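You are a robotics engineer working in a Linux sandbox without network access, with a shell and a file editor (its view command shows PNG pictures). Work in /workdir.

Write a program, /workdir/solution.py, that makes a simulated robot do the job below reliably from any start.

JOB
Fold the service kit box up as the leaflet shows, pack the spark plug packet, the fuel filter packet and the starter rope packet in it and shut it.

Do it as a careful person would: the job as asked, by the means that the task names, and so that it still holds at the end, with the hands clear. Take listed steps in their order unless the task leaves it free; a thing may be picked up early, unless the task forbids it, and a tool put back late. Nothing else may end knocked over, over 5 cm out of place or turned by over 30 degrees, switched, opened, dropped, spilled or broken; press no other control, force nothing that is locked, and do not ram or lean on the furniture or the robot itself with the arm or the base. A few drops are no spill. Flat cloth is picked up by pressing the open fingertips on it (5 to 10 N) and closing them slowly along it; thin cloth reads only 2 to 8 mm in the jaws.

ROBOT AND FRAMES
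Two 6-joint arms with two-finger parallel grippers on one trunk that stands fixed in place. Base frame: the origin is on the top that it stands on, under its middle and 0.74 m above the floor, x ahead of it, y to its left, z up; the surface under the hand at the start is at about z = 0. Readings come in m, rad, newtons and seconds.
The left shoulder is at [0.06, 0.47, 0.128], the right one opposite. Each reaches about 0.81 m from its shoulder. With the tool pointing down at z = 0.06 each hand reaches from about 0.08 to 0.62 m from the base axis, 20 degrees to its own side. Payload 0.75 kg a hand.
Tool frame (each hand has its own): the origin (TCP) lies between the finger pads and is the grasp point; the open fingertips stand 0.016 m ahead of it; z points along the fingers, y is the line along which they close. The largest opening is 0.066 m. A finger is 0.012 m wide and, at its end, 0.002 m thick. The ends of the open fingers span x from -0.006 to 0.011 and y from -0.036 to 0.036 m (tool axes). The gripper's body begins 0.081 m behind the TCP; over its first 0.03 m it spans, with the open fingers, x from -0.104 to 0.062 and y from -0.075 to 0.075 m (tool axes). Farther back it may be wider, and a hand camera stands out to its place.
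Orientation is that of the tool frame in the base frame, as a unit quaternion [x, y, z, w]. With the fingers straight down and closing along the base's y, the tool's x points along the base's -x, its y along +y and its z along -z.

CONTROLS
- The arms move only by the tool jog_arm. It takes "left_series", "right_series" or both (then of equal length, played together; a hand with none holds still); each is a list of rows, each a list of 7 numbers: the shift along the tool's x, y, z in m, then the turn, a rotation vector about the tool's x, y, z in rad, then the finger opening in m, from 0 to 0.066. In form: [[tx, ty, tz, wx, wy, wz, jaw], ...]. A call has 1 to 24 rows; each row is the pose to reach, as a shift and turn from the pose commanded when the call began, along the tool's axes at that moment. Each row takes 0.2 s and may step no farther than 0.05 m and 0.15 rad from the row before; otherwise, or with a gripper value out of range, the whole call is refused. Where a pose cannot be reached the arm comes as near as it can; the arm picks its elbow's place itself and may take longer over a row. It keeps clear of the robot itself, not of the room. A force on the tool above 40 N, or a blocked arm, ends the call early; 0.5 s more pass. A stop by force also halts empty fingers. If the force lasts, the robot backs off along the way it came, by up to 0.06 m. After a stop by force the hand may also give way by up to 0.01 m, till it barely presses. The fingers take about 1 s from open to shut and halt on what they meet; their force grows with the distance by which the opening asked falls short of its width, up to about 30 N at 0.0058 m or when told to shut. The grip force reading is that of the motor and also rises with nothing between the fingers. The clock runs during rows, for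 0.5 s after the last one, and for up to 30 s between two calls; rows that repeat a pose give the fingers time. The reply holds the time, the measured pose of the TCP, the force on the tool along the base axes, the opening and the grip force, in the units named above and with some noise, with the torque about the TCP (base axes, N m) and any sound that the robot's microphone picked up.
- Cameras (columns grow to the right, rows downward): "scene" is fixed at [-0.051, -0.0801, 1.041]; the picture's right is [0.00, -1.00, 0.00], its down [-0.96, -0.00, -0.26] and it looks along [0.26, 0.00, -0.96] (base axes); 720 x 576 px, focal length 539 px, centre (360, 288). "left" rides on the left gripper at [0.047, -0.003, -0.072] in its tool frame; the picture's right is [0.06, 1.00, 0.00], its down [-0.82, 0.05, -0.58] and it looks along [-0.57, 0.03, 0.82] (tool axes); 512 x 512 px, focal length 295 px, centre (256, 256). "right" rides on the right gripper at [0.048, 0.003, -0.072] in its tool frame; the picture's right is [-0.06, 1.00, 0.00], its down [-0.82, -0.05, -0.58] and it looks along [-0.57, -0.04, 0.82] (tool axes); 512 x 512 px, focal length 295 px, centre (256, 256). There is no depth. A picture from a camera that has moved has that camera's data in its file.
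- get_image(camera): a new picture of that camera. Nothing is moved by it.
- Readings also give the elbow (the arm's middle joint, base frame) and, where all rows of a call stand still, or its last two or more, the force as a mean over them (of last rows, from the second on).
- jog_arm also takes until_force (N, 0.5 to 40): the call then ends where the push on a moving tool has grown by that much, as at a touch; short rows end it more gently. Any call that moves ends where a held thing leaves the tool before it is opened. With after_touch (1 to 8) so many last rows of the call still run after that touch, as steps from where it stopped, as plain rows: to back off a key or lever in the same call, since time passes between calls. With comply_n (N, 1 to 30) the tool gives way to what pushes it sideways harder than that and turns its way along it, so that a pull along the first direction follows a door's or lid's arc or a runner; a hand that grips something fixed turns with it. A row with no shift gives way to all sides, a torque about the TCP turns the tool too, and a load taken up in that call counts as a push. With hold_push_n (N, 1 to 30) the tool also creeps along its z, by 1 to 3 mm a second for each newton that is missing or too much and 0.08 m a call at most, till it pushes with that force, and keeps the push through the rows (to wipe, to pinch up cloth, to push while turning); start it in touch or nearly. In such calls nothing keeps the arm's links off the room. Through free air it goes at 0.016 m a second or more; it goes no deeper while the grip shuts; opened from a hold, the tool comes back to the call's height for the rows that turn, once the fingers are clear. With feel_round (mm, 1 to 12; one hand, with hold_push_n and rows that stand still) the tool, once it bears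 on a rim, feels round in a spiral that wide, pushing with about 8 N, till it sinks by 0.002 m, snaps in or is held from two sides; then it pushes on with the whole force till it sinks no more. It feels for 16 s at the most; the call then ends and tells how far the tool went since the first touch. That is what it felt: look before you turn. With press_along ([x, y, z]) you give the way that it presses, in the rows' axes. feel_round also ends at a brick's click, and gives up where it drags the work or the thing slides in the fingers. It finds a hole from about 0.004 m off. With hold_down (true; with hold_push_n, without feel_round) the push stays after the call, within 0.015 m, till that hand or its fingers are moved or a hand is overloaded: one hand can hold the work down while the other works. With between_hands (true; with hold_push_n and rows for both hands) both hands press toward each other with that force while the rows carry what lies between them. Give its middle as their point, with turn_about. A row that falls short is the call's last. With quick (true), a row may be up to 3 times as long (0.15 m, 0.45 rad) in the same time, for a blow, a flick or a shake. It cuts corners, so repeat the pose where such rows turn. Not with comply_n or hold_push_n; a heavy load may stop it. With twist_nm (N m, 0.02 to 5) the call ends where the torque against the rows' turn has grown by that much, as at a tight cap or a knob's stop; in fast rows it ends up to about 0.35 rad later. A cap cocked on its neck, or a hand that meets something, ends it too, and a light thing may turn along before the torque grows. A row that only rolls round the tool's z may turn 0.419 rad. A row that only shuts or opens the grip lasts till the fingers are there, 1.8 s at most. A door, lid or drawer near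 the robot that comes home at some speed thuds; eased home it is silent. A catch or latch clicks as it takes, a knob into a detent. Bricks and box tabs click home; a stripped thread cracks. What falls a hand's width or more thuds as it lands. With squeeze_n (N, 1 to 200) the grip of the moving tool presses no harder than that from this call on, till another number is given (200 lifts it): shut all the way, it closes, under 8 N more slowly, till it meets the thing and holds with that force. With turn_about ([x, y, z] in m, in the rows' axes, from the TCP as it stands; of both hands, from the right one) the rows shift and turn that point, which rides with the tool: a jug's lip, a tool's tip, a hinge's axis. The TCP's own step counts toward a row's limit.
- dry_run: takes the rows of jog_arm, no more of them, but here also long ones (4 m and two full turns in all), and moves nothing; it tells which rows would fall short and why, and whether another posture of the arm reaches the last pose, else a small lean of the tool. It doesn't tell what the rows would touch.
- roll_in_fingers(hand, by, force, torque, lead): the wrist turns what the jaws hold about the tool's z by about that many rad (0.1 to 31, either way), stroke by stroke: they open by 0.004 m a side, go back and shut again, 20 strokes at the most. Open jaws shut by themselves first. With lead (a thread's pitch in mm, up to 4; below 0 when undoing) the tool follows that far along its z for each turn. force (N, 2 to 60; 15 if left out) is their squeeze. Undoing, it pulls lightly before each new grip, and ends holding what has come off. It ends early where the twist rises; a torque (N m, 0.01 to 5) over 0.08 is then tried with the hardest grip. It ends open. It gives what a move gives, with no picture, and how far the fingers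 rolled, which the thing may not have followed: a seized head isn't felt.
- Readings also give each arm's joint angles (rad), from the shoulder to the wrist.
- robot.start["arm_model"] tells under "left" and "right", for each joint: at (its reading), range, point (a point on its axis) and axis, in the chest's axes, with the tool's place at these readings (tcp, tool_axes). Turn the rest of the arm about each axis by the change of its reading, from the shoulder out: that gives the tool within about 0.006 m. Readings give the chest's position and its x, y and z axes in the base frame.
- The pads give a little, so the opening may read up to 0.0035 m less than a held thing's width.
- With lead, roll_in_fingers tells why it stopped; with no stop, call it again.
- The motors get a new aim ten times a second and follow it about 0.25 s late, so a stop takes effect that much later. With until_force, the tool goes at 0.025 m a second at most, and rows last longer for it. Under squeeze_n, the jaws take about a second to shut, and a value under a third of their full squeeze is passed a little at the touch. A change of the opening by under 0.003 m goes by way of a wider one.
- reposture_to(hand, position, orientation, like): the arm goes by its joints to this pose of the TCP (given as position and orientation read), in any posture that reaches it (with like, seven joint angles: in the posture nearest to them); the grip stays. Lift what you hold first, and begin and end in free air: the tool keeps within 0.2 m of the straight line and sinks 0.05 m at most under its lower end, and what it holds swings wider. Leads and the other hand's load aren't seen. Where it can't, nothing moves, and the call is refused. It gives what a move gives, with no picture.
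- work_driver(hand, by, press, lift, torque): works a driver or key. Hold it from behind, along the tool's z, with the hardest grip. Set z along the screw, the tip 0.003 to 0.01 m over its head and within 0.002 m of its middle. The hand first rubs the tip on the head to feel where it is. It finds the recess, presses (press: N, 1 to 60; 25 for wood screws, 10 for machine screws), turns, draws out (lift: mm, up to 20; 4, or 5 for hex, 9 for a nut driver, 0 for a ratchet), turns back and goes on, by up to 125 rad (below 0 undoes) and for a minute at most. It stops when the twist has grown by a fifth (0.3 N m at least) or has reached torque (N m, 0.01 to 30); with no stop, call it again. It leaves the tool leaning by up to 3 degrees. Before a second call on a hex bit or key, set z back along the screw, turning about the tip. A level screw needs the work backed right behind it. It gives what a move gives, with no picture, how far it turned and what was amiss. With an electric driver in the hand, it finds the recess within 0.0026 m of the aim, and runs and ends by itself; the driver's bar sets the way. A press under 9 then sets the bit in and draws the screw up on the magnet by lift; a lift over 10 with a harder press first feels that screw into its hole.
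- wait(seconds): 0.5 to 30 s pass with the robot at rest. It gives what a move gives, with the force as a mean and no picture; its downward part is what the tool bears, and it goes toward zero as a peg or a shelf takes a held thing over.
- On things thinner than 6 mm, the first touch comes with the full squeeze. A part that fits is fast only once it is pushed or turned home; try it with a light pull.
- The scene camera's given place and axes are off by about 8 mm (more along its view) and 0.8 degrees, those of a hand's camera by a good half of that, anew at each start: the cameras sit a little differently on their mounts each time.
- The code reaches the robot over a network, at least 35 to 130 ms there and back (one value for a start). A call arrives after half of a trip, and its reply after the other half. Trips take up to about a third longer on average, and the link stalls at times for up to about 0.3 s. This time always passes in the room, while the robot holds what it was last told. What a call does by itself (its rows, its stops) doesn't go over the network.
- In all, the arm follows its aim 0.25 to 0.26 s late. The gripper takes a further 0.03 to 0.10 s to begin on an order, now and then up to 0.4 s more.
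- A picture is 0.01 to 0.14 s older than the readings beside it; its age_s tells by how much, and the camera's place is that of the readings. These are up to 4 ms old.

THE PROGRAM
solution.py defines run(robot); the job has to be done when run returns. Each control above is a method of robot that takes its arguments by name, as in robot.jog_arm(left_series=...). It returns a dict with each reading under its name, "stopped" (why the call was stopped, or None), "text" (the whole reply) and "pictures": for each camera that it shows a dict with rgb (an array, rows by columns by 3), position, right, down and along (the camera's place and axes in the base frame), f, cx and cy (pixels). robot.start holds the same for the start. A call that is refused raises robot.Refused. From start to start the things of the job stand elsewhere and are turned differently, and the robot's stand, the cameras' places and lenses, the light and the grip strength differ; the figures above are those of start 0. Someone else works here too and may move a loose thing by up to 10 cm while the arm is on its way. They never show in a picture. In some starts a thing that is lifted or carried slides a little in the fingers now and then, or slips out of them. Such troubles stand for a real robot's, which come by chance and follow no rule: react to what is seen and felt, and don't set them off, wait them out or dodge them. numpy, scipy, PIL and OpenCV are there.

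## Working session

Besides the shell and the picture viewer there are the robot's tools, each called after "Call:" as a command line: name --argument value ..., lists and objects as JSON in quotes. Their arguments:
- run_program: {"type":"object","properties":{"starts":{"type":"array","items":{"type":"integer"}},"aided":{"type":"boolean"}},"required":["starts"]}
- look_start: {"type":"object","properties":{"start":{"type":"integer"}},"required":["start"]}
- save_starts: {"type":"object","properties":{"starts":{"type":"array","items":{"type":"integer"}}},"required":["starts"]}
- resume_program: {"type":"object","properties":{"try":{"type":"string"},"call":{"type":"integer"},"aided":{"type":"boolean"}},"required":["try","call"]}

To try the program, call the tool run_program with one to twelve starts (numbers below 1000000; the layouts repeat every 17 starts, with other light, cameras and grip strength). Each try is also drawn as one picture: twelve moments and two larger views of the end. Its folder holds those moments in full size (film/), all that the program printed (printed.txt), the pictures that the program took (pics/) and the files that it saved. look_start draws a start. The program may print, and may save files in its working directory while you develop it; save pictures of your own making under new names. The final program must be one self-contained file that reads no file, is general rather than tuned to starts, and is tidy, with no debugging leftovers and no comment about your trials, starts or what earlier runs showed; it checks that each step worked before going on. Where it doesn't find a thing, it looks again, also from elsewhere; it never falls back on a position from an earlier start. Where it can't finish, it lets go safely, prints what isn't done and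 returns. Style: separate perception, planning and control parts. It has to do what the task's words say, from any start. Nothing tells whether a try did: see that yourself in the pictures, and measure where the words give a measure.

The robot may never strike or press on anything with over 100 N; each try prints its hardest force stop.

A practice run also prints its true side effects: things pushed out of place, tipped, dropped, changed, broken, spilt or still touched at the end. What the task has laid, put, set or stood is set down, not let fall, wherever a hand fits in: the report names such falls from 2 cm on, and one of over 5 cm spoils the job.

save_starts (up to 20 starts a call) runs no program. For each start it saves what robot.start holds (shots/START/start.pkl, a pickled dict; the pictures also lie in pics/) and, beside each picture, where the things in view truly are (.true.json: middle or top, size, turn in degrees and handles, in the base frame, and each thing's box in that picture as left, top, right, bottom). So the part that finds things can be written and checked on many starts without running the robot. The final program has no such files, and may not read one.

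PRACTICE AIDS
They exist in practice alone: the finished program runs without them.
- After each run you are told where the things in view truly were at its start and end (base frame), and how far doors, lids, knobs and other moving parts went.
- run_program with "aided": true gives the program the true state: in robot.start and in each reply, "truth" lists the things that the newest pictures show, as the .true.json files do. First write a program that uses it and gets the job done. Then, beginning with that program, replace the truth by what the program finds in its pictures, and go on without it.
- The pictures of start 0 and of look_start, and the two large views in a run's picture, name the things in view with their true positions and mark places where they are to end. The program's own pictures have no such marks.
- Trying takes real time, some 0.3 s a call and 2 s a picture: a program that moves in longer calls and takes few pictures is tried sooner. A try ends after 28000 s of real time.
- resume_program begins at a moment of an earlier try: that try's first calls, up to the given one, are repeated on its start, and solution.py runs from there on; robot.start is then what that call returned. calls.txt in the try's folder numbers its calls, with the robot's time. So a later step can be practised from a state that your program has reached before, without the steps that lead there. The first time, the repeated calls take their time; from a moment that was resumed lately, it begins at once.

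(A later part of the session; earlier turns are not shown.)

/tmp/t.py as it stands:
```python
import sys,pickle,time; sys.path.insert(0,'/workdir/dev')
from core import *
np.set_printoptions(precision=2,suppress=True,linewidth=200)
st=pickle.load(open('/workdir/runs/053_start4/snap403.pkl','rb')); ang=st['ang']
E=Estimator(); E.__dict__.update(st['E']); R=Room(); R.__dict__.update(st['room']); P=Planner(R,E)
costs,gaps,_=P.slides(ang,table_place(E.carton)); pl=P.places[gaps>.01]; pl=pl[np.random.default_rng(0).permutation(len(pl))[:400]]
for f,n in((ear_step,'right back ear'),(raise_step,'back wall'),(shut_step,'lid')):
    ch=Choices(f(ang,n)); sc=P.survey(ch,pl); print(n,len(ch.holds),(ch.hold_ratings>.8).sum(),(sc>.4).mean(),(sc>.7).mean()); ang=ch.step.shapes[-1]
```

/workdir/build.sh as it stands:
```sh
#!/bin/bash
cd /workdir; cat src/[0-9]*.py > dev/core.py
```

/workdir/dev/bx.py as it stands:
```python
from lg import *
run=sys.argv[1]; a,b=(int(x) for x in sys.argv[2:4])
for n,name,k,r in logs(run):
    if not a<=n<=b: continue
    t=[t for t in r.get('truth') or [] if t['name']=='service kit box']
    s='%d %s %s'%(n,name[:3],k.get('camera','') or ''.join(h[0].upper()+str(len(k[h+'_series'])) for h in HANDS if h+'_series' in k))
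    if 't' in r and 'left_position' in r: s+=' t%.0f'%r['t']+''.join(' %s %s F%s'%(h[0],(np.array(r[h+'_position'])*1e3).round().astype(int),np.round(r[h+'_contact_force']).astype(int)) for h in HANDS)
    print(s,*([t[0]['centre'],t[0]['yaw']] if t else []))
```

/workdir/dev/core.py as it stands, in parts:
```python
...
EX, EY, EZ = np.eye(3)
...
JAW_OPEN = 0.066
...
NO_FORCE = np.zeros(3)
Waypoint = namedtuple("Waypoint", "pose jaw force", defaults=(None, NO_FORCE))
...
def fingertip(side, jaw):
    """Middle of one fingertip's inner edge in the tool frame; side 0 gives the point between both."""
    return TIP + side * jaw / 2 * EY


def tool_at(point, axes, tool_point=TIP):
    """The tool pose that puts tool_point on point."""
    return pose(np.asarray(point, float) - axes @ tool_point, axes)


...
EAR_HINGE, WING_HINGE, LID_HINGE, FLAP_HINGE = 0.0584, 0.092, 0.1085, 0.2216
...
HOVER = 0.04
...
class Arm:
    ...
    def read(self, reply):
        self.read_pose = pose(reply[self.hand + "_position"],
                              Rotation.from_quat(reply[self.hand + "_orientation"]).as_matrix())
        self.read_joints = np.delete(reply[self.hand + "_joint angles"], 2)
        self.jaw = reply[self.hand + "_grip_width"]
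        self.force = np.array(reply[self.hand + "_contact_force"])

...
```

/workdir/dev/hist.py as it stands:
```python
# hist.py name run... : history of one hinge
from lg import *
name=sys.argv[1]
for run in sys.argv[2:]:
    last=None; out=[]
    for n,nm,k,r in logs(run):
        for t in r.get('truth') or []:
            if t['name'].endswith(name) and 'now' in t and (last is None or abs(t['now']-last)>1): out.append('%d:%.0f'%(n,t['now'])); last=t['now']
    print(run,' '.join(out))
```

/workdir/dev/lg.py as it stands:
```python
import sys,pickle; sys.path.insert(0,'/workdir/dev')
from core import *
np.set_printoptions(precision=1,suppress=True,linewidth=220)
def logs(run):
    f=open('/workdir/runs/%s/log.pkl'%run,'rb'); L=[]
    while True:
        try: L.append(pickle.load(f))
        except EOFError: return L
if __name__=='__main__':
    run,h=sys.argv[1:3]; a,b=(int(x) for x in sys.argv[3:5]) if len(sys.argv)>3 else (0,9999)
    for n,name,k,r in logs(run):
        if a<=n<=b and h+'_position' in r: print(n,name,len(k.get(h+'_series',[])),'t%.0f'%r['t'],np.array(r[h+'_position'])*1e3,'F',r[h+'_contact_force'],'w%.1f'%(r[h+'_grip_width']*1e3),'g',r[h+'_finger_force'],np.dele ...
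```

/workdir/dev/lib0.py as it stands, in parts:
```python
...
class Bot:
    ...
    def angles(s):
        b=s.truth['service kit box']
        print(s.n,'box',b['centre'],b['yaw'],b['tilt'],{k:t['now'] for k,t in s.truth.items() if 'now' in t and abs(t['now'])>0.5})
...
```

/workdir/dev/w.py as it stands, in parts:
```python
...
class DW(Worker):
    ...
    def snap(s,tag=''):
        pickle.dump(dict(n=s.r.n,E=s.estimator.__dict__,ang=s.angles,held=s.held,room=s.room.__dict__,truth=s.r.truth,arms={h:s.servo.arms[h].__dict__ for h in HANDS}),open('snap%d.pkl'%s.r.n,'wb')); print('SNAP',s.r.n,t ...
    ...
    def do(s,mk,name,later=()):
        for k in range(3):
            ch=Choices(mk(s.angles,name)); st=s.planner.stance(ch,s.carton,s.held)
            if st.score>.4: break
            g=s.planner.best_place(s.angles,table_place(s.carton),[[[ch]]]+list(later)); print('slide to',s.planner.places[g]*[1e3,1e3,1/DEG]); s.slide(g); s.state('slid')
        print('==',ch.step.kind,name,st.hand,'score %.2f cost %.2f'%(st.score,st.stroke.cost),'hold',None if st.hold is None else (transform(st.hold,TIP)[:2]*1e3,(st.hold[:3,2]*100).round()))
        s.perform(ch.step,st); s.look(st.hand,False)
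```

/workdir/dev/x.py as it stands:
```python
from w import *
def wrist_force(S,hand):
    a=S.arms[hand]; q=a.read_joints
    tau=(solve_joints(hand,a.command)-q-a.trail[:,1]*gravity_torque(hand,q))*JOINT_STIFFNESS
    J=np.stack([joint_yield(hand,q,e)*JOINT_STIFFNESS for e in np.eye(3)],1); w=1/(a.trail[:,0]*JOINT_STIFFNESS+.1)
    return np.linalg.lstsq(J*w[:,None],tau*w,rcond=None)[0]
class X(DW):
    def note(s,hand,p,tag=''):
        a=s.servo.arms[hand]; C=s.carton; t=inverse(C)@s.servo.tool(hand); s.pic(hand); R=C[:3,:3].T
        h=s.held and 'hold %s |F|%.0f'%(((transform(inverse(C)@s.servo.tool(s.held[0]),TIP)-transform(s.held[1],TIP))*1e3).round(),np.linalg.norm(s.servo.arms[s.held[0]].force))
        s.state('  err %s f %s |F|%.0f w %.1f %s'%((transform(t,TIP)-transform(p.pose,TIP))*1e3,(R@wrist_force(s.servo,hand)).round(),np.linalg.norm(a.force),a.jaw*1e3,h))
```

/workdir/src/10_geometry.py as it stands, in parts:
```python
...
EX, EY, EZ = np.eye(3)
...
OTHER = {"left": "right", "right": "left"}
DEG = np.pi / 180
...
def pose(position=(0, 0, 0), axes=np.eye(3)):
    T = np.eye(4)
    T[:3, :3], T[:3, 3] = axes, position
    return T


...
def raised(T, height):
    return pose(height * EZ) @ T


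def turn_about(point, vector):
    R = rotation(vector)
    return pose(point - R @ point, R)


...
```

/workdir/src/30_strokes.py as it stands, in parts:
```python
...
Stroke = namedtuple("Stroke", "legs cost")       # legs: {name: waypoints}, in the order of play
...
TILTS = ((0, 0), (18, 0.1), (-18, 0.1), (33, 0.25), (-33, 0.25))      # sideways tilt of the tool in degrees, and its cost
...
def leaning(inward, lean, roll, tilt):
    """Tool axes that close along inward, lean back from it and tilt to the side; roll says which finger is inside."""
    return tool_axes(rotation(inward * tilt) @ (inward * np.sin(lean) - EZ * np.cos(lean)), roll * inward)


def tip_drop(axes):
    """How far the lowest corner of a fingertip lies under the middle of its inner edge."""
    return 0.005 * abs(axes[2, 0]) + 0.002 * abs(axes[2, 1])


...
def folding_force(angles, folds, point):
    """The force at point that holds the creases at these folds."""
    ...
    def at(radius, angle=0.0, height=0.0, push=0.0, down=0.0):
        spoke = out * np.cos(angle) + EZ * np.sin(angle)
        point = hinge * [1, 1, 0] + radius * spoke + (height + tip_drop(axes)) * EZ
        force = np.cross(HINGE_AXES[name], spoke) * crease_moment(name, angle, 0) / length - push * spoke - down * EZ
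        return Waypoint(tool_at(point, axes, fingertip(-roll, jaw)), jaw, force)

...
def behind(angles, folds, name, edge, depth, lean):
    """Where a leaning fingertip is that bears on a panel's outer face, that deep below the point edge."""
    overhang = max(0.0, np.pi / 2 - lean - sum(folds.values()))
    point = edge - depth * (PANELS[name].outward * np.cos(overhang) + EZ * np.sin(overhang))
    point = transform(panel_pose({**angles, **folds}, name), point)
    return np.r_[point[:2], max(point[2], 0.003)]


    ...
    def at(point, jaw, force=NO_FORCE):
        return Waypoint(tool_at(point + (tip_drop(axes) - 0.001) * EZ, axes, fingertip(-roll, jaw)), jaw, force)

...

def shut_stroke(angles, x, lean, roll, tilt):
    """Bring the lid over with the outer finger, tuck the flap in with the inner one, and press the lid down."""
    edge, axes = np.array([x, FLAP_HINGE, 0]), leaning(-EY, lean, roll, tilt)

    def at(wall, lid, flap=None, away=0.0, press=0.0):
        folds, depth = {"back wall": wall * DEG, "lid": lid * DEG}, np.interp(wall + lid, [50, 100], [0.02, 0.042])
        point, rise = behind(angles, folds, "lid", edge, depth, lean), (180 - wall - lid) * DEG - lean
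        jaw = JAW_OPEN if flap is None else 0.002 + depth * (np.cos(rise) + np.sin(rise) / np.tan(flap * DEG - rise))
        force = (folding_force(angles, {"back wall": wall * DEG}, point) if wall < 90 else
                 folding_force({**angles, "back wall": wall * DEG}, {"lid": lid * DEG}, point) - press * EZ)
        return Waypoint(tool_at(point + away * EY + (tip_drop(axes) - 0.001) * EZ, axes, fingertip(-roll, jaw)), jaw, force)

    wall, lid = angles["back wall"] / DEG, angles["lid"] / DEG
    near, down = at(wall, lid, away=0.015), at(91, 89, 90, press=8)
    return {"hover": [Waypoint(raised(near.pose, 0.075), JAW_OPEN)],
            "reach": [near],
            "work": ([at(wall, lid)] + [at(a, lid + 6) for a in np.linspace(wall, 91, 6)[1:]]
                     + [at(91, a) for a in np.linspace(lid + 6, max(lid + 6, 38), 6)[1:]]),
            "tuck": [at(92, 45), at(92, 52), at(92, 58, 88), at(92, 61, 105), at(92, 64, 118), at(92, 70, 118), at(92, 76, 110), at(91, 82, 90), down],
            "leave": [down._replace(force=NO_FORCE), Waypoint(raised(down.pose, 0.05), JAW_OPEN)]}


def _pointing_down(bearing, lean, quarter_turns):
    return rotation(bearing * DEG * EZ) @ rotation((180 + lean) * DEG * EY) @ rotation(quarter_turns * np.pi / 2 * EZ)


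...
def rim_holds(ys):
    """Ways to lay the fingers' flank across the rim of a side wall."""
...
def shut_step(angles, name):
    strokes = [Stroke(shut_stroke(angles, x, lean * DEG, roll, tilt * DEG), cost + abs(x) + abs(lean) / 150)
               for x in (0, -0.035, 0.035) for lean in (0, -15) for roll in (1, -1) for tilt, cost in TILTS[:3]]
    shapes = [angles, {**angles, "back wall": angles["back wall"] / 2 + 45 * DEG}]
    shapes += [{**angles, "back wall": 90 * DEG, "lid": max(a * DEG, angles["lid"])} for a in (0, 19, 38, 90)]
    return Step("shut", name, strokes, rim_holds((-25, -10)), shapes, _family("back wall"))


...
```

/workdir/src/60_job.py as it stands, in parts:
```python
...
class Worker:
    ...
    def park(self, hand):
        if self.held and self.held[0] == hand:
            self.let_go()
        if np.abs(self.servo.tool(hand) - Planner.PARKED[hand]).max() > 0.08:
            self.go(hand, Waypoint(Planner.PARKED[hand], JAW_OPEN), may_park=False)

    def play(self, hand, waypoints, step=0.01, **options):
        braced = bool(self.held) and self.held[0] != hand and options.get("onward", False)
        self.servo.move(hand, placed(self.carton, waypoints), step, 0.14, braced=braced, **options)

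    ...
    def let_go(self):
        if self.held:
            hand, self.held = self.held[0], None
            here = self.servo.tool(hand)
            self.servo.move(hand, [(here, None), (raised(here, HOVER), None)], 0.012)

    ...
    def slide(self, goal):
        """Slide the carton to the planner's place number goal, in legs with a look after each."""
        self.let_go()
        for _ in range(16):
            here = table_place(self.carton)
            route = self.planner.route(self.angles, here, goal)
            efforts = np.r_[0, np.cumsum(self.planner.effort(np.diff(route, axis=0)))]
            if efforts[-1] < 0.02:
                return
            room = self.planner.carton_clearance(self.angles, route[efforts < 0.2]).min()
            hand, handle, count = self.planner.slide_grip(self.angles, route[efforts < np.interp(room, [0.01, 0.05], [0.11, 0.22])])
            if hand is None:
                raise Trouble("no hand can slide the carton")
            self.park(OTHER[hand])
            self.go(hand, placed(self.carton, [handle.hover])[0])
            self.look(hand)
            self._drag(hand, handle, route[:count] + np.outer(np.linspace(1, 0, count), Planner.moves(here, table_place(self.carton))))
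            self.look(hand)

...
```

Call:
resume_program --try "053_start4" --call 403 --aided true

```text
start 4: the program crashed; ended at 938 s after 87 calls; force stops 1, the hardest at 42 N; side effects: kit box lid is still touched; kit box flap is still touched; kit box left dust is still touched; picture: runs/056_start4/film.png
truly, at the start (base frame, m): service kit box middle [0.214, -0.144, 0.002], turned -38.0 degrees; spark plug packet middle [0.087, 0.098, 0.01], turned 172.0 degrees; service kit box inside top [0.215, -0.143, 0.003], turned -38.0 degrees; fuel filter packet middle [0.237, 0.162, 0.01], turned 120.0 degrees; starter rope packet middle [0.677, 0.152, 0.009], turned 20.0 degrees; service kit box right back ear middle [0.36, -0.153, 0.002], turned to 0.0 degrees (shut 90.0, open 0.0); service kit box right side middle [0.308, -0.219, 0.002], turned to 0.0 degrees (shut 90.0, open 0.0); box leaflet middle [0.549, -0.132, 0.133], turned -105.0 degrees; service kit box right lid wing middle [0.404, -0.081, 0.002], turned to 0.0 degrees (shut 90.0, open 0.0); service kit box lid flap middle [0.363, 0.044, 0.002], turned to 0.0 degrees (shut 90.0, open 0.0); service kit box right front ear middle [0.253, -0.287, 0.002], turned to -0.0 degrees (shut 90.0, open 0.0); service kit box back wall middle [0.267, -0.077, 0.002], turned to -0.0 degrees (shut 90.0, open 0.0); service kit box left lid wing middle [0.232, 0.055, 0.002], turned to 0.0 degrees (shut 90.0, open 0.0); service kit box lid middle [0.316, -0.015, 0.002], turned to -0.0 degrees (shut 90.0, open 0.0); service kit box front wall middle [0.16, -0.211, 0.002], turned to -0.0 degrees (shut 90.0, open 0.0); service kit box wall top middle [0.144, -0.232, 0.002], turned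 to -0.0 degrees (shut 90.0, open 0.0)
truly, at the end (base frame, m): service kit box middle [0.156, -0.001, 0.002], turned -120.0 degrees; spark plug packet middle [0.087, 0.098, 0.01], turned 172.0 degrees; service kit box inside top [0.157, -0.002, 0.003], turned -120.0 degrees; starter rope packet middle [0.677, 0.152, 0.009], turned 20.0 degrees; service kit box lid flap middle [0.128, 0.015, 0.089], turned to 127.1 degrees (shut 90.0, open 0.0); service kit box left lid wing middle [0.201, 0.071, 0.067], turned to 114.6 degrees (shut 90.0, open 0.0); service kit box lid middle [0.168, -0.008, 0.079], turned to 58.0 degrees (shut 90.0, open 0.0); service kit box left side middle [0.205, 0.083, 0.025], turned to 89.1 degrees (shut 90.0, open 0.0); service kit box wall top middle [0.105, 0.028, 0.049], turned to 89.0 degrees (shut 90.0, open 0.0); service kit box left front ear middle [0.14, 0.087, 0.026], turned to 89.6 degrees (shut 90.0, open 0.0); service kit box inner wall middle [0.109, 0.026, 0.026], turned to 90.1 degrees (shut 90.0, open 0.0); service kit box front wall middle [0.103, 0.03, 0.025], turned to 89.4 degrees (shut 90.0, open 0.0); service kit box left back ear middle [0.242, 0.03, 0.025], turned to 89.6 degrees (shut 90.0, open 0.0); service kit box back wall middle [0.209, -0.032, 0.025], turned to 90.0 degrees (shut 90.0, open 0.0); service kit box right side middle [0.107, -0.085, 0.025], turned to 89.1 degrees (shut 90.0, open 0.0); service kit box right back ear middle [0.171, -0.091, 0.025], turned to 89.6 degrees (shut 90.0, open 0.0)
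truly, parts that move: service kit box right back ear turns from 90 (shut) to 0 (open) degrees: 0 at the start, 0 to 162.3 on the way, 89.6 at the end; service kit box right side turns from 90 (shut) to 0 (open) degrees: 0 at the start, 0 to 89.1 on the way, 89.1 at the end; service kit box right lid wing turns from 90 (shut) to 0 (open) degrees: 0 at the start, 0 to 91.7 on the way, 91.2 at the end; service kit box lid flap turns from 90 (shut) to 0 (open) degrees: 0 at the start, 0 to 130.4 on the way, 127.1 at the end; service kit box right front ear turns from 90 (shut) to 0 (open) degrees: -0 at the start, -0 to 89.6 on the way, 89.6 at the end; service kit box back wall turns from 90 (shut) to 0 (open) degrees: -0 at the start, -1.3 to 90.6 on the way, 90 at the end; service kit box left lid wing turns from 90 (shut) to 0 (open) degrees: 0 at the start, 0 to 114.8 on the way, 114.6 at the end; service kit box lid turns from 90 (shut) to 0 (open) degrees: -0 at the start, -0.1 to 58.6 on the way, 58 at the end
90 LLW=113 lid=52 FW=89 WT=89 IW=90 LFE=90 LS=89 LBE=90
483   err [-4.6 -5.4 15. ] f [ -0.  -0. -20.] |F|19 w 47.2 None box [0.164, -0.007, 0.002] -117.0 0 RS=89 LF=103 BW=90 LLW=109 lid=51 FW=89 WT=89 IW=90 LFE=90 LS=89 LBE=90
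485   err [-5.5 -3.4 20.7] f [ -3.  -3. -27.] |F|25 w 40.2 None box [0.157, -0.004, 0.002] -119.0 0 RBE=90 LF=130 BW=90 LLW=111 lid=51 FW=89 WT=89 IW=90 LFE=90 LS=89 LBE=90
487   err [-7.9 -2.5 25. ] f [ -1.  -2. -28.] |F|29 w 44.5 None box [0.156, -0.002, 0.002] -120.0 0 RBE=90 LF=129 BW=90 LLW=115 lid=53 FW=89 WT=89 IW=90 LFE=90 LS=89 LBE=90
489   err [-9.5 -1.8 28.7] f [ -1.  -2. -29.] |F|32 w 44.9 None box [0.156, -0.001, 0.002] -120.0 0 RBE=90 LF=128 BW=90 LLW=114 lid=54 FW=89 WT=89 IW=90 LFE=90 LS=89 LBE=90
   [490] STOP stopped in row 2 (right hand): the force on the tool passed its limit at 42 N (the readings are from after the stop) (hand on the other arm); the commanded pose is now the measured one
Traceback (most recent call last):
  File "solution.py", line 16, in run
    d.do(shut_step,'lid'); d.snap()
    ~~~~^^^^^^^^^^^^^^^^^
  File "/workdir/dev/w.py", line 44, in do
    s.perform(ch.step,st); s.look(st.hand,False)
    ~~~~~~~~~^^^^^^^^^^^^
  File "/workdir/dev/core.py", line 1529, in perform
    getattr(self, "_" + step.kind)(hand, legs)
    ~~~~~~~~~~~~~~~~~~~~~~~~~~~~~~^^^^^^^^^^^^
  File "solution.py", line 11, in _shut
    s.play(hand,[p],0.005,onward=True); s.note(hand,p)
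    ~~~~~~^^^^^^^^^^^^^^^^^^^^^^^^^^^^
  File "/workdir/dev/core.py", line 1491, in play
    self.servo.move(hand, placed(self.carton, waypoints), step, 0.14, braced=braced, **options)
    ~~~~~~~~~~~~~~~^^^^^^^^^^^^^^^^^^^^^^^^^^^^^^^^^^^^^^^^^^^^^^^^^^^^^^^^^^^^^^^^^^^^^^^^^^^^
  File "/workdir/dev/core.py", line 1429, in move
    self.follow(paths, free, onward, **options)
    ~~~~~~~~~~~^^^^^^^^^^^^^^^^^^^^^^^^^^^^^^^^
  File "/workdir/dev/core.py", line 1403, in follow
    self._play(targets, options)
    ~~~~~~~~~~^^^^^^^^^^^^^^^^^^
  File "/workdir/dev/core.py", line 1395, in _play
    raise Trouble("the arm %s" % stop)
core.Trouble: the arm stopped in row 2 (right hand): the force on the tool passed its limit at 42 N (the readings are from after the stop) (hand on the other arm); the commanded pose is now the measured one
```

```bash
cd /workdir; grep -v refit runs/056_start4/printed.txt | head -24 | cut -c1-230; python3 dev/hist.py 'back wall' 056_start4; ls runs/056_start4/film
```

```text
== pinch right back ear right score 1.00 cost 0.00 hold (array([-50., 190.]), array([   0.,    0., -100.]))
416   err [-1.1 -0.5  0.1] f [ 2.  1. -2.] |F|12 w 3.2 hold [-0.  2. -0.] |F|20 box [0.154, -0.166, 0.004] -53.0 2 RBE=162 RS=89 RLW=91 LF=92 BW=2 LLW=92 FW=89 WT=89 IW=90 LBE=84
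419 look box [0.153, -0.166, 0.002] -53.0 0 RBE=88 RS=89 RLW=91 LF=92 BW=-1 LLW=92 FW=89 WT=89 IW=90 LBE=84
SNAP 419 
slide to [ 180.  -20. -110.]
437 slid box [0.181, -0.017, 0.002] -110.0 0 RBE=88 RS=89 LLW=92 FW=89 WT=89 IW=90 LFE=90 LS=89 LBE=84
== pinch back wall right score 0.94 cost 0.00 hold (array([-40.,  15.]), array([  0.,  37., -93.]))
450   err [ 1.2  0.8 -2.8] f [ 0. -3.  8.] |F|16 w 2.5 hold [-0. -1.  0.] |F|23 box [0.181, -0.016, 0.002] -110.0 0 RBE=89 RS=89 RLW=90 LF=92 BW=85 FW=89 WT=89 IW=90 LS=89 LBE=89
453 look box [0.181, -0.016, 0.001] -109.0 0 RBE=88 RS=89 RLW=91 LF=92 RFE=90 BW=36 FW=89 WT=89 IW=90 LS=89 LBE=84
SNAP 453 
== shut lid right score 0.84 cost 0.00 hold (array([-83.4, -25. ]), array([ 71.,  -0., -71.]))
SNAP 464 hover
467   err [ 0.1 -1.5  1.1] f [ 1. -1.  9.] |F|7 w 65.8 hold [ 0. -1. -0.] |F|25 box [0.181, -0.015, 0.002] -109.0 1 RBE=88 LF=92 BW=61 LLW=92 lid=4 FW=89 WT=89 IW=90 LFE=90 LS=89 LBE=87
469   err [ 0.3 -1.8  2.5] f [-1. -2. -1.] |F|14 w 66.2 hold [-0. -0. -1.] |F|29 box [0.18, -0.015, 0.004] -109.0 1 RBE=90 LF=92 BW=90 LLW=92 lid=12 FW=89 WT=89 IW=90 LFE=90 LS=89 LBE=90
471   err [ 1.1 -5.6  0.8] f [ -1.  -3. -10.] |F|7 w 66.2 hold [-0. -0. -1.] |F|25 box [0.18, -0.015, 0.003] -110.0 1 RS=89 LF=92 BW=91 LLW=91 lid=46 FW=89 WT=89 IW=90 LFE=90 LS=89 LBE=90
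473   err [ 1.8 -7.8 -0.2] f [-0. -2. -7.] |F|7 w 65.8 None box [0.176, -0.013, 0.002] -110.0 0 RS=89 LF=92 BW=90 LLW=105 lid=44 FW=89 WT=89 IW=90 LFE=90 LS=89 LBE=90
SNAP 473 free
475   err [ 1.3 -6.3  1.3] f [ 1. -2. -7.] |F|9 w 65.7 None box [0.175, -0.012, 0.002] -111.0 0 RS=89 LF=92 BW=90 LLW=111 lid=50 FW=89 WT=89 IW=90 LFE=90 LS=89 LBE=90
477   err [ 0.1 -2.2  6.2] f [ -1.  -3. -13.] |F|12 w 65.7 None box [0.173, -0.012, 0.002] -111.0 0 RS=89 LF=92 BW=90 LLW=111 lid=51 FW=89 WT=89 IW=90 LFE=90 LS=89 LBE=90
479   err [-2.1 -4.6 11.1] f [ -2.  -1. -18.] |F|18 w 51.7 None box [0.167, -0.009, 0.002] -116.0 0 RS=89 LF=94 BW=90 LLW=112 lid=52 FW=89 WT=89 IW=90 LFE=90 LS=89 LBE=90
481   err [-2.7 -5.8 13.7] f [ -4.  -1. -23.] |F|19 w 44.1 None box [0.164, -0.008, 0.002] -117.0 0 RS=89 LF=109 BW=90 LLW=113 lid=52 FW=89 WT=89 IW=90 LFE=90 LS=89 LBE=90
483   err [-4.6 -5.4 15. ] f [ -0.  -0. -20.] |F|19 w 47.2 None box [0.164, -0.007, 0.002] -117.0 0 RS=89 LF=103 BW=90 LLW=109 lid=51 FW=89 WT=89 IW=90 LFE=90 LS=89 LBE=90
485   err [-5.5 -3.4 20.7] f [ -3.  -3. -27.] |F|25 w 40.2 None box [0.157, -0.004, 0.002] -119.0 0 RBE=90 LF=130 BW=90 LLW=111 lid=51 FW=89 WT=89 IW=90 LFE=90 LS=89 LBE=90
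487   err [-7.9 -2.5 25. ] f [ -1.  -2. -28.] |F|29 w 44.5 None box [0.156, -0.002, 0.002] -120.0 0 RBE=90 LF=129 BW=90 LLW=115 lid=53 FW=89 WT=89 IW=90 LFE=90 LS=89 LBE=90
056_start4 404:-0 415:2 417:-1 434:-0 448:82 449:85 451:47 452:36 466:61 468:90 490:89
00_765s.png
01_765s.png
02_809s.png
03_809s.png
04_809s.png
05_853s.png
06_853s.png
07_902s.png
08_902s.png
09_902s.png
10_938s.png
11_938s.png
```

View /workdir/runs/056_start4/film.png

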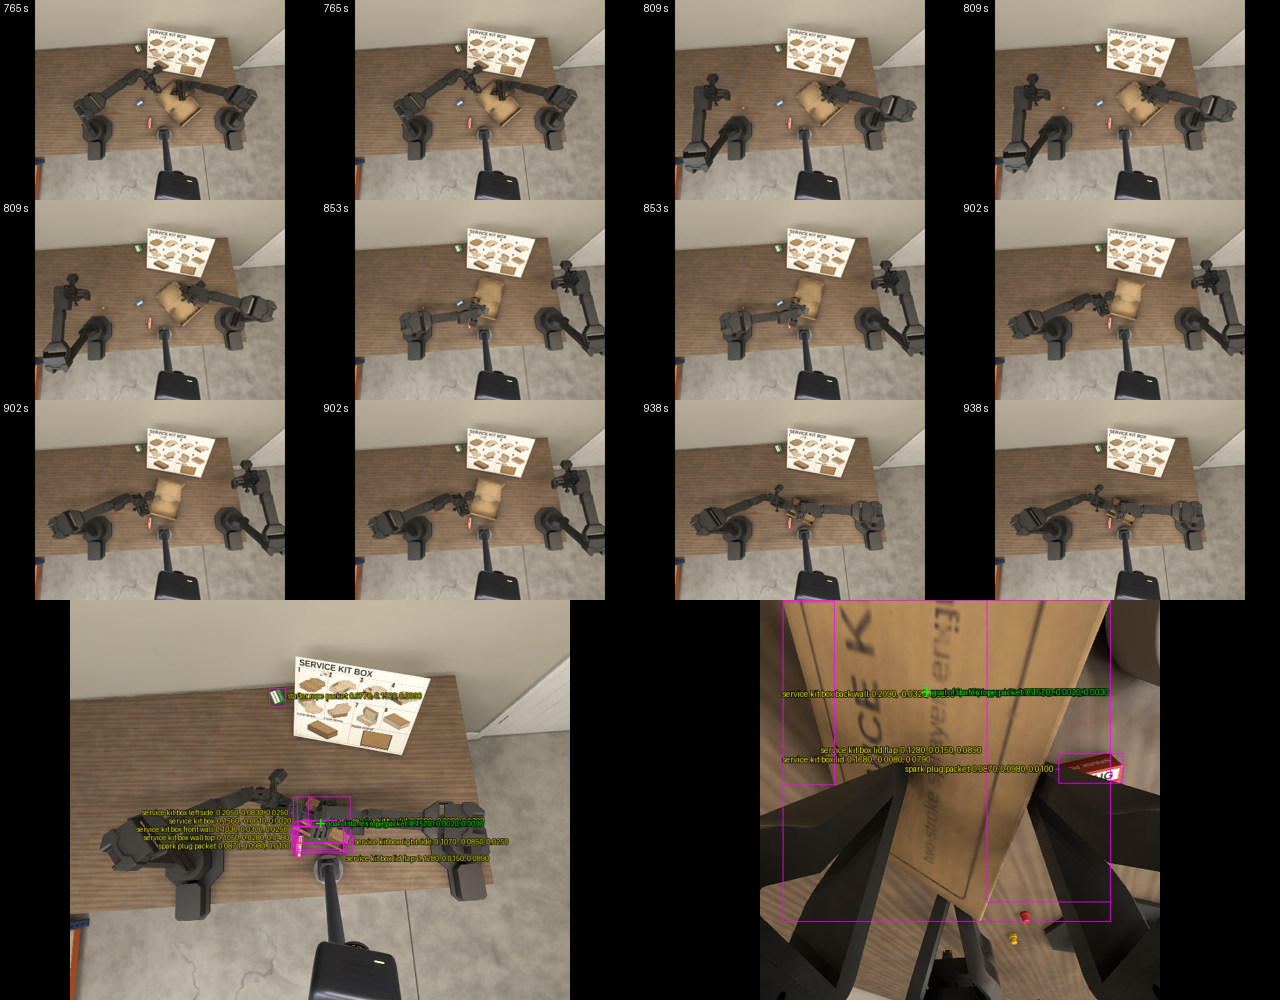

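```bash
cd /workdir
python3 - <<'E'
p='src/60_job.py'; s=open(p).read()
s=s.replace("[(here, None), (raised(here, HOVER), None)], 0.012)","[(here, None), (raised(here, 0.008), None), (withdrawn(raised(here, 0.008), HOVER), None)], 0.012)")
s=s.replace("""        self.let_go()
        self.play(hand, legs["tuck"]""","""        self.park(OTHER[hand])
        self.play(hand, legs["tuck"]""")
open(p,'w').write(s)
p='src/10_geometry.py'; s=open(p).read()
s=s.replace('''def turn_about(''','''def withdrawn(T, distance):
    return T @ pose(-distance * EZ)


def turn_about(''')
open(p,'w').write(s)
p='src/30_strokes.py'; s=open(p).read()
s=s.replace("max(lid + 6, 38), 6)","max(lid + 6, 30), 5)").replace("[at(92, 45), at(92, 52)","[at(92, 38), at(92, 45), at(92, 52)").replace("(0, 19, 38, 90)","(0, 19, 36, 90)")
open(p,'w').write(s)
E
./build.sh; cat > solution.py <<'E'
import sys; sys.path.insert(0,'/workdir/dev')
from x import *
class Y(X):
    def _shut(s,hand,legs):
        s.snap('hover'); s.play(hand, legs["reach"])
        w=legs['work']
        s.play(hand, w, onward=True); s.note(hand,w[-1])
        s.angles={**s.angles,'back wall':90*DEG,'lid':36*DEG}
        s.park(OTHER[hand]); s.note(hand,legs['work'][-1]); s.snap('free')
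        for p in legs['tuck']:
            s.play(hand,[p],0.005,onward=True); s.note(hand,p)
        s.snap('down')
        s.play(hand, legs["leave"], onward=True)
def run(robot):
    d=Y(robot,('056_start4',453)); s=d
    d.do(shut_step,'lid'); d.snap()
E
```

```text
(no output)
```

Call:
resume_program --try "056_start4" --call 453 --aided true

```text
start 4: the program crashed; ended at 944 s after 38 calls; force stops 1, the hardest at 40 N; side effects: kit box front is still touched; kit box lid is still touched; kit box flap is still touched; picture: runs/057_start4/film.png
truly, at the start (base frame, m): service kit box middle [0.214, -0.144, 0.002], turned -38.0 degrees; spark plug packet middle [0.087, 0.098, 0.01], turned 172.0 degrees; service kit box inside top [0.215, -0.143, 0.003], turned -38.0 degrees; fuel filter packet middle [0.237, 0.162, 0.01], turned 120.0 degrees; starter rope packet middle [0.677, 0.152, 0.009], turned 20.0 degrees; service kit box right back ear middle [0.36, -0.153, 0.002], turned to 0.0 degrees (shut 90.0, open 0.0); service kit box right side middle [0.308, -0.219, 0.002], turned to 0.0 degrees (shut 90.0, open 0.0); box leaflet middle [0.549, -0.132, 0.133], turned -105.0 degrees; service kit box right lid wing middle [0.404, -0.081, 0.002], turned to 0.0 degrees (shut 90.0, open 0.0); service kit box lid flap middle [0.363, 0.044, 0.002], turned to 0.0 degrees (shut 90.0, open 0.0); service kit box right front ear middle [0.253, -0.287, 0.002], turned to -0.0 degrees (shut 90.0, open 0.0); service kit box back wall middle [0.267, -0.077, 0.002], turned to -0.0 degrees (shut 90.0, open 0.0); service kit box left lid wing middle [0.232, 0.055, 0.002], turned to 0.0 degrees (shut 90.0, open 0.0); service kit box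 lid middle [0.316, -0.015, 0.002], turned to -0.0 degrees (shut 90.0, open 0.0); service kit box front wall middle [0.16, -0.211, 0.002], turned to -0.0 degrees (shut 90.0, open 0.0); service kit box wall top middle [0.144, -0.232, 0.002], turned to -0.0 degrees (shut 90.0, open 0.0)
truly, at the end (base frame, m): service kit box middle [0.124, 0.013, 0.002], turned -109.0 degrees; spark plug packet middle [0.052, 0.118, 0.01], turned -179.0 degrees; service kit box inside top [0.125, 0.012, 0.003], turned -109.0 degrees; fuel filter packet middle [0.237, 0.162, 0.01], turned 120.0 degrees; starter rope packet middle [0.677, 0.152, 0.009], turned 20.0 degrees; service kit box lid middle [0.173, -0.005, 0.104], turned to 13.9 degrees (shut 90.0, open 0.0); service kit box lid flap middle [0.149, 0.004, 0.147], turned to 119.8 degrees (shut 90.0, open 0.0); service kit box back wall middle [0.183, -0.008, 0.025], turned to 87.3 degrees (shut 90.0, open 0.0); service kit box left lid wing middle [0.187, 0.088, 0.103], turned to 91.4 degrees (shut 90.0, open 0.0); service kit box left back ear middle [0.202, 0.06, 0.025], turned to 89.4 degrees (shut 90.0, open 0.0); service kit box right back ear middle [0.156, -0.073, 0.025], turned to 89.4 degrees (shut 90.0, open 0.0); service kit box wall top middle [0.069, 0.032, 0.049], turned to 88.4 degrees (shut 90.0, open 0.0); service kit box inner wall middle [0.072, 0.031, 0.026], turned to 90.7 degrees (shut 90.0, open 0.0); service kit box front wall middle [0.066, 0.033, 0.025], turned to 90.5 degrees (shut 90.0, open 0.0); service kit box left side middle [0.155, 0.104, 0.025], turned to 89.2 degrees (shut 90.0, open 0.0); service kit box right side middle [0.092, -0.079, 0.025], turned to 89.2 degrees (shut 90.0, open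 0.0)
truly, parts that move: service kit box right back ear turns from 90 (shut) to 0 (open) degrees: 0 at the start, 0 to 162.3 on the way, 89.4 at the end; service kit box right side turns from 90 (shut) to 0 (open) degrees: 0 at the start, 0 to 89.2 on the way, 89.2 at the end; service kit box right lid wing turns from 90 (shut) to 0 (open) degrees: 0 at the start, 0 to 92 on the way, 91.2 at the end; service kit box lid flap turns from 90 (shut) to 0 (open) degrees: 0 at the start, 0 to 120.3 on the way, 119.8 at the end; service kit box right front ear turns from 90 (shut) to 0 (open) degrees: -0 at the start, -0 to 89.6 on the way, 89.6 at the end; service kit box back wall turns from 90 (shut) to 0 (open) degrees: -0 at the start, -1.3 to 90.6 on the way, 87.3 at the end; service kit box left lid wing turns from 90 (shut) to 0 (open) degrees: 0 at the start, 0 to 91.6 on the way, 91.4 at the end; service kit box lid turns from 90 (shut) to 0 (open) degrees: -0 at the start, -0.1 to 37.2 on the way, 13.9 at the end
0
   [482] STOP stopped in row 1 (right hand): the held thing left the tool; the commanded pose is now the measured one
484   err [-1.5  5.3  1.6] f [ -1.  -4. -13.] |F|9 w 38.6 None box [0.124, 0.012, 0.002] -110.0 0 RBE=90 RS=89 LF=106 BW=90 LLW=91 lid=6 FW=90 WT=88 IW=91 LS=89 LBE=90
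486   err [-2.5 10.1  4.9] f [ -0.  -7. -14.] |F|9 w 33.0 None box [0.124, 0.013, 0.002] -110.0 0 RBE=90 RS=89 LF=110 BW=90 LLW=91 lid=8 FW=90 WT=88 IW=91 LS=89 LBE=90
488   err [-2.3  6.4  8.6] f [ -2.  -6. -17.] |F|23 w 42.6 None box [0.123, 0.013, 0.001] -109.0 0 RBE=90 RS=89 LF=107 BW=91 LLW=91 lid=9 FW=90 WT=88 IW=91 LS=89 LBE=90
490   err [-2.7  6.  14.3] f [ -5.  -5. -24.] |F|21 w 46.1 None box [0.123, 0.013, 0.001] -109.0 0 RBE=90 RS=89 LF=108 BW=90 LLW=91 lid=11 FW=90 WT=88 IW=91 LS=89 LBE=90
   [491] STOP stopped in row 2 (right hand): the force on the tool passed its limit at 40 N (the readings are from after the stop); the commanded pose is now the measured one
Traceback (most recent call last):
  File "solution.py", line 16, in run
    d.do(shut_step,'lid'); d.snap()
    ~~~~^^^^^^^^^^^^^^^^^
  File "/workdir/dev/w.py", line 44, in do
    s.perform(ch.step,st); s.look(st.hand,False)
    ~~~~~~~~~^^^^^^^^^^^^
  File "/workdir/dev/core.py", line 1533, in perform
    getattr(self, "_" + step.kind)(hand, legs)
    ~~~~~~~~~~~~~~~~~~~~~~~~~~~~~~^^^^^^^^^^^^
  File "solution.py", line 11, in _shut
    s.play(hand,[p],0.005,onward=True); s.note(hand,p)
    ~~~~~~^^^^^^^^^^^^^^^^^^^^^^^^^^^^
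  File "/workdir/dev/core.py", line 1495, in play
    self.servo.move(hand, placed(self.carton, waypoints), step, 0.14, braced=braced, **options)
    ~~~~~~~~~~~~~~~^^^^^^^^^^^^^^^^^^^^^^^^^^^^^^^^^^^^^^^^^^^^^^^^^^^^^^^^^^^^^^^^^^^^^^^^^^^^
  File "/workdir/dev/core.py", line 1433, in move
    self.follow(paths, free, onward, **options)
    ~~~~~~~~~~~^^^^^^^^^^^^^^^^^^^^^^^^^^^^^^^^
  File "/workdir/dev/core.py", line 1407, in follow
    self._play(targets, options)
    ~~~~~~~~~~^^^^^^^^^^^^^^^^^^
  File "/workdir/dev/core.py", line 1399, in _play
    raise Trouble("the arm %s" % stop)
core.Trouble: the arm stopped in row 2 (right hand): the force on the tool passed its limit at 40 N (the readings are from after the stop); the commanded pose is now the measured one
```

```bash
cd /workdir; grep -v refit runs/057_start4/printed.txt | head -14 | cut -c1-230; python3 dev/bx.py 057_start4 464 476
```

```text
== shut lid right score 0.84 cost 0.00 hold (array([-83.4, -25. ]), array([ 71.,  -0., -71.]))
SNAP 464 hover
467   err [ 0.5 -3.9 -0.1] f [-1. -3. -8.] |F|6 w 66.1 hold [ 1. -2. -0.] |F|25 box [0.181, -0.016, 0.002] -109.0 0 RS=89 LF=92 BW=91 LLW=92 lid=37 FW=89 WT=89 IW=90 LFE=90 LS=89 LBE=90
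470   err [ 1.3 -8.  -2.1] f [-0. -1. -7.] |F|4 w 65.9 None box [0.129, 0.009, 0.002] -115.0 0 RBE=88 RS=89 LF=92 BW=75 LLW=91 lid=20 FW=89 WT=89 IW=90 LS=89 LBE=88
SNAP 470 free
472   err [ 0.8 -6.5  0.3] f [-0. -1. -9.] |F|7 w 66.0 None box [0.128, 0.009, 0.002] -114.0 0 RBE=89 RS=89 LF=92 BW=79 LLW=91 lid=21 FW=89 WT=89 IW=90 LS=89 LBE=89
474   err [ 1.2 -5.4 -0. ] f [ -2.  -2. -11.] |F|7 w 66.0 None box [0.128, 0.009, 0.002] -114.0 0 RBE=89 RS=89 LF=92 BW=82 LLW=91 lid=21 FW=89 WT=89 IW=90 LS=89 LBE=89
476   err [ 0.9 -5.2 -0.1] f [ -2.  -2. -11.] |F|8 w 66.0 None box [0.128, 0.009, 0.002] -114.0 0 RBE=89 RS=89 LF=92 BW=86 LLW=91 lid=22 FW=89 WT=89 IW=90 LS=89 LBE=89
478   err [ 1.1  0.2 -0.7] f [-1. -2. -8.] |F|10 w 50.7 None box [0.128, 0.01, 0.002] -113.0 0 RBE=90 RS=89 LF=110 BW=90 LLW=91 lid=16 FW=89 WT=89 IW=90 LS=89 LBE=90
   [479] STOP stopped in row 1 (right hand): the held thing left the tool; the commanded pose is now the measured one
481   err [-0.8  4.1 -0.5] f [ -0.  -3. -11.] |F|7 w 42.0 None box [0.125, 0.011, 0.002] -111.0 0 RBE=90 RS=89 LF=102 BW=89 LLW=91 lid=11 FW=90 WT=89 IW=90 LS=89 LBE=90
   [482] STOP stopped in row 1 (right hand): the held thing left the tool; the commanded pose is now the measured one
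484   err [-1.5  5.3  1.6] f [ -1.  -4. -13.] |F|9 w 38.6 None box [0.124, 0.012, 0.002] -110.0 0 RBE=90 RS=89 LF=106 BW=90 LLW=91 lid=6 FW=90 WT=88 IW=91 LS=89 LBE=90
486   err [-2.5 10.1  4.9] f [ -0.  -7. -14.] |F|9 w 33.0 None box [0.124, 0.013, 0.002] -110.0 0 RBE=90 RS=89 LF=110 BW=90 LLW=91 lid=8 FW=90 WT=88 IW=91 LS=89 LBE=90
464 get right [0.182, -0.016, 0.002] -109.0
465 jog R8 t916 l [183  84  53] F[ 2 -4 26] r [342 -59  94] F[2 3 6] [0.182, -0.016, 0.002] -109.0
466 jog L24R24 t922 l [183  84  53] F[-4 -2 25] r [165  -3 127] F[4 2 5] [0.181, -0.016, 0.002] -109.0
467 get right [0.181, -0.016, 0.002] -109.0
468 jog L6 t924 l [192 112  88] F[  7 -10  -5] r [161  -2 126] F[1 4 7] [0.167, -0.01, 0.002] -111.0
469 jog L13 t927 l [248 474 203] F[ 1  0 -8] r [161  -3 125] F[1 1 4] [0.129, 0.009, 0.002] -115.0
470 get right [0.129, 0.009, 0.002] -115.0
471 jog R3 t928 l [248 475 204] F[ 3  0 -8] r [153   0 121] F[2 3 6] [0.128, 0.009, 0.002] -114.0
472 get right [0.128, 0.009, 0.002] -114.0
473 jog R2 t929 l [248 475 204] F[ 4  0 -6] r [147   2 115] F[1 3 6] [0.128, 0.009, 0.002] -114.0
474 get right [0.128, 0.009, 0.002] -114.0
475 jog R2 t930 l [248 476 205] F[ 3  0 -6] r [142   4 108] F[2 3 7] [0.128, 0.009, 0.002] -114.0
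476 get right [0.128, 0.009, 0.002] -114.0
```

```bash
cd /workdir
python3 - <<'E'
p='src/30_strokes.py'; s=open(p).read()
a=s.index('def shut_stroke'); b=s.index('def _pointing_down')
s=s[:a]+'''def shut_stroke(angles, x, roll, tilt):
    """Bring the lid over with the outer finger, tuck the flap in with the inner one, and press the lid down."""
    edge = np.array([x, FLAP_HINGE, 0])

    def at(wall, lid, flap=None, lean=0, away=0.0, press=0.0):
        folds, depth = {"back wall": wall * DEG, "lid": lid * DEG}, np.interp(wall + lid, [50, 100], [0.02, 0.042])
        axes, rise, jaw = leaning(-EY, lean * DEG, roll, tilt), (180 - wall - lid - lean) * DEG, JAW_OPEN
        point = behind(angles, folds, "lid", edge, depth, lean * DEG)
        if flap:
            droop = flap * DEG - rise
            jaw = 0.002 + depth * np.cos(rise) + np.cos(droop) * min(0.04, depth * np.sin(rise) / np.sin(droop))
        force = (folding_force(angles, {"back wall": wall * DEG}, point) if wall < 90 else
                 0.6 * folding_force({**angles, "back wall": wall * DEG}, {"lid": lid * DEG}, point) - press * EZ)
        return Waypoint(tool_at(point + away * EY + (tip_drop(axes) - 0.001) * EZ, axes, fingertip(-roll, jaw)), jaw, force)

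    wall, lid = angles["back wall"] / DEG, angles["lid"] / DEG
    near, down = at(wall, lid, away=0.015), at(91, 90, 80, 4, press=10)
    return {"hover": [Waypoint(raised(near.pose, 0.075), JAW_OPEN)],
            "reach": [near],
            "work": ([at(wall, lid)] + [at(a, lid + 6) for a in np.linspace(wall, 91, 6)[1:]]
                     + [at(91, a) for a in np.linspace(lid + 6, max(lid + 6, 34), 5)[1:]] + [at(91, 42, 108, press=3)]),
            "tuck": [at(91, *state, press=3) for state in ((50, 110, -5), (57, 114, -11), (63, 116, -15), (68, 116, -15), (73, 114, -12),
                                                           (79, 100, -5), (85, 85, 0))] + [down],
            "leave": [down._replace(force=NO_FORCE), Waypoint(raised(down.pose, 0.05), JAW_OPEN)]}


'''+s[b:]
s=s.replace('''    strokes = [Stroke(shut_stroke(angles, x, lean * DEG, roll, tilt * DEG), cost + abs(x) + abs(lean) / 150)
               for x in (0, -0.035, 0.035) for lean in (0, -15) for roll in (1, -1) for tilt, cost in TILTS[:3]]''','''    strokes = [Stroke(shut_stroke(angles, x, roll, tilt * DEG), cost + abs(x))
               for x in (0, -0.03, 0.03) for roll in (1, -1) for tilt, cost in TILTS[:3]]''')
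s=s.replace("(0, 19, 36, 90)","(0, 22, 45, 90)").replace("rim_holds((-25, -10))","rim_holds((-32,))")
open(p,'w').write(s)
p='src/60_job.py'; s=open(p).read()
s=s.replace("(raised(here, 0.008), None), (withdrawn(raised(here, 0.008), HOVER), None)","(raised(here, 0.004), None), (withdrawn(raised(here, 0.004), HOVER), None)")
open(p,'w').write(s)
E
./build.sh; python3 /tmp/t.py; sed -i "s/'lid':36/'lid':45/" solution.py
```

```text
right back ear 457 337 0.5 0.375
back wall 40 12 0.1675 0.03
lid 46 30 0.44 0.3
```

Call:
resume_program --try "056_start4" --call 453 --aided true

```text
start 4: the program crashed; ended at 945 s after 34 calls; force stops 1, the hardest at 42 N; side effects: kit box lid is still touched; kit box flap is still touched; picture: runs/058_start4/film.png
truly, at the start (base frame, m): service kit box middle [0.214, -0.144, 0.002], turned -38.0 degrees; spark plug packet middle [0.087, 0.098, 0.01], turned 172.0 degrees; service kit box inside top [0.215, -0.143, 0.003], turned -38.0 degrees; fuel filter packet middle [0.237, 0.162, 0.01], turned 120.0 degrees; starter rope packet middle [0.677, 0.152, 0.009], turned 20.0 degrees; service kit box right back ear middle [0.36, -0.153, 0.002], turned to 0.0 degrees (shut 90.0, open 0.0); service kit box right side middle [0.308, -0.219, 0.002], turned to 0.0 degrees (shut 90.0, open 0.0); box leaflet middle [0.549, -0.132, 0.133], turned -105.0 degrees; service kit box right lid wing middle [0.404, -0.081, 0.002], turned to 0.0 degrees (shut 90.0, open 0.0); service kit box lid flap middle [0.363, 0.044, 0.002], turned to 0.0 degrees (shut 90.0, open 0.0); service kit box right front ear middle [0.253, -0.287, 0.002], turned to -0.0 degrees (shut 90.0, open 0.0); service kit box back wall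 middle [0.267, -0.077, 0.002], turned to -0.0 degrees (shut 90.0, open 0.0); service kit box left lid wing middle [0.232, 0.055, 0.002], turned to 0.0 degrees (shut 90.0, open 0.0); service kit box lid middle [0.316, -0.015, 0.002], turned to -0.0 degrees (shut 90.0, open 0.0); service kit box front wall middle [0.16, -0.211, 0.002], turned to -0.0 degrees (shut 90.0, open 0.0); service kit box wall top middle [0.144, -0.232, 0.002], turned to -0.0 degrees (shut 90.0, open 0.0)
truly, at the end (base frame, m): service kit box middle [0.146, 0.001, 0.002], turned -110.0 degrees; spark plug packet middle [0.074, 0.104, 0.01], turned 171.0 degrees; service kit box inside top [0.147, 0.0, 0.003], turned -110.0 degrees; fuel filter packet middle [0.237, 0.162, 0.01], turned 120.0 degrees; starter rope packet middle [0.677, 0.152, 0.009], turned 20.0 degrees; service kit box lid middle [0.17, -0.008, 0.093], turned to 38.2 degrees (shut 90.0, open 0.0); service kit box lid flap middle [0.138, 0.004, 0.118], turned to 145.7 degrees (shut 90.0, open 0.0); service kit box back wall middle [0.204, -0.02, 0.025], turned to 90.4 degrees (shut 90.0, open 0.0); service kit box wall top middle [0.091, 0.021, 0.049], turned to 89.0 degrees (shut 90.0, open 0.0); service kit box inner wall middle [0.094, 0.019, 0.026], turned to 90.1 degrees (shut 90.0, open 0.0); service kit box front wall middle [0.087, 0.022, 0.025], turned to 89.4 degrees (shut 90.0, open 0.0); service kit box left back ear middle [0.224, 0.048, 0.025], turned to 89.8 degrees (shut 90.0, open 0.0); service kit box right back ear middle [0.177, -0.085, 0.025], turned to 89.8 degrees (shut 90.0, open 0.0); service kit box left side middle [0.178, 0.092, 0.025], turned to 89.1 degrees (shut 90.0, open 0.0); service kit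 box left front ear middle [0.114, 0.084, 0.026], turned to 89.6 degrees (shut 90.0, open 0.0); service kit box right side middle [0.113, -0.09, 0.025], turned to 89.1 degrees (shut 90.0, open 0.0)
truly, parts that move: service kit box right back ear turns from 90 (shut) to 0 (open) degrees: 0 at the start, 0 to 90.1 on the way, 89.8 at the end; service kit box right side turns from 90 (shut) to 0 (open) degrees: 0 at the start, 0 to 89.1 on the way, 89.1 at the end; service kit box right lid wing turns from 90 (shut) to 0 (open) degrees: 0 at the start, 0 to 91.2 on the way, 91.2 at the end; service kit box lid flap turns from 90 (shut) to 0 (open) degrees: 0 at the start, 0 to 145.7 on the way, 145.7 at the end; service kit box right front ear turns from 90 (shut) to 0 (open) degrees: -0 at the start, -0 to 89.6 on the way, 89.6 at the end; service kit box back wall turns from 90 (shut) to 0 (open) degrees: -0 at the start, -0 to 90.6 on the way, 90.4 at the end; service kit box left lid wing turns from 90 (shut) to 0 (open) degrees: 0 at the start, 0 to 91.6 on the way, 91.6 at the end; service kit box lid turns from 90 (shut) to 0 (open) degrees: -0 at the start, -0.1 to 57.3 on the way, 38.2 at the end
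None box [0.152, -0.006, 0.002] -109.0 0 RBE=90 LF=143 BW=90 LLW=92 lid=54 FW=89 WT=89 IW=90 LFE=90 LS=89 LBE=90
480   err [ 1.5 -2.  -0.1] f [ -1.  -1. -11.] |F|11 w 42.2 None box [0.151, -0.004, 0.001] -109.0 0 RBE=90 LF=144 BW=90 LLW=92 lid=57 FW=89 WT=89 IW=90 LFE=90 LS=89 LBE=90
482   err [0.  1.6 8.6] f [ -3.  -2. -15.] |F|16 w 41.5 None box [0.151, -0.003, 0.001] -109.0 0 RBE=90 LF=144 BW=90 LLW=92 lid=54 FW=89 WT=89 IW=90 LFE=90 LS=89 LBE=90
484   err [-1.4  6.  15.9] f [ -3.  -4. -18.] |F|19 w 44.9 None box [0.146, -0.001, 0.001] -109.0 0 RBE=90 LF=144 BW=90 LLW=92 lid=47 FW=89 WT=89 IW=90 LFE=90 LS=89 LBE=90
486   err [-2.4  8.  24.4] f [ -6.  -6. -23.] |F|25 w 47.0 None box [0.146, 0.0, 0.001] -109.0 0 RBE=90 LF=143 BW=90 LLW=92 lid=44 FW=89 WT=89 IW=90 LFE=90 LS=89 LBE=90
   [487] STOP stopped in row 2 (right hand): the force on the tool passed its limit at 42 N (the readings are from after the stop); the commanded pose is now the measured one
Traceback (most recent call last):
  File "solution.py", line 16, in run
    d.do(shut_step,'lid'); d.snap()
    ~~~~^^^^^^^^^^^^^^^^^
  File "/workdir/dev/w.py", line 44, in do
    s.perform(ch.step,st); s.look(st.hand,False)
    ~~~~~~~~~^^^^^^^^^^^^
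  File "/workdir/dev/core.py", line 1537, in perform
    getattr(self, "_" + step.kind)(hand, legs)
    ~~~~~~~~~~~~~~~~~~~~~~~~~~~~~~^^^^^^^^^^^^
  File "solution.py", line 11, in _shut
    s.play(hand,[p],0.005,onward=True); s.note(hand,p)
    ~~~~~~^^^^^^^^^^^^^^^^^^^^^^^^^^^^
  File "/workdir/dev/core.py", line 1499, in play
    self.servo.move(hand, placed(self.carton, waypoints), step, 0.14, braced=braced, **options)
    ~~~~~~~~~~~~~~~^^^^^^^^^^^^^^^^^^^^^^^^^^^^^^^^^^^^^^^^^^^^^^^^^^^^^^^^^^^^^^^^^^^^^^^^^^^^
  File "/workdir/dev/core.py", line 1437, in move
    self.follow(paths, free, onward, **options)
    ~~~~~~~~~~~^^^^^^^^^^^^^^^^^^^^^^^^^^^^^^^^
  File "/workdir/dev/core.py", line 1411, in follow
    self._play(targets, options)
    ~~~~~~~~~~^^^^^^^^^^^^^^^^^^
  File "/workdir/dev/core.py", line 1403, in _play
    raise Trouble("the arm %s" % stop)
core.Trouble: the arm stopped in row 2 (right hand): the force on the tool passed its limit at 42 N (the readings are from after the stop); the commanded pose is now the measured one
```

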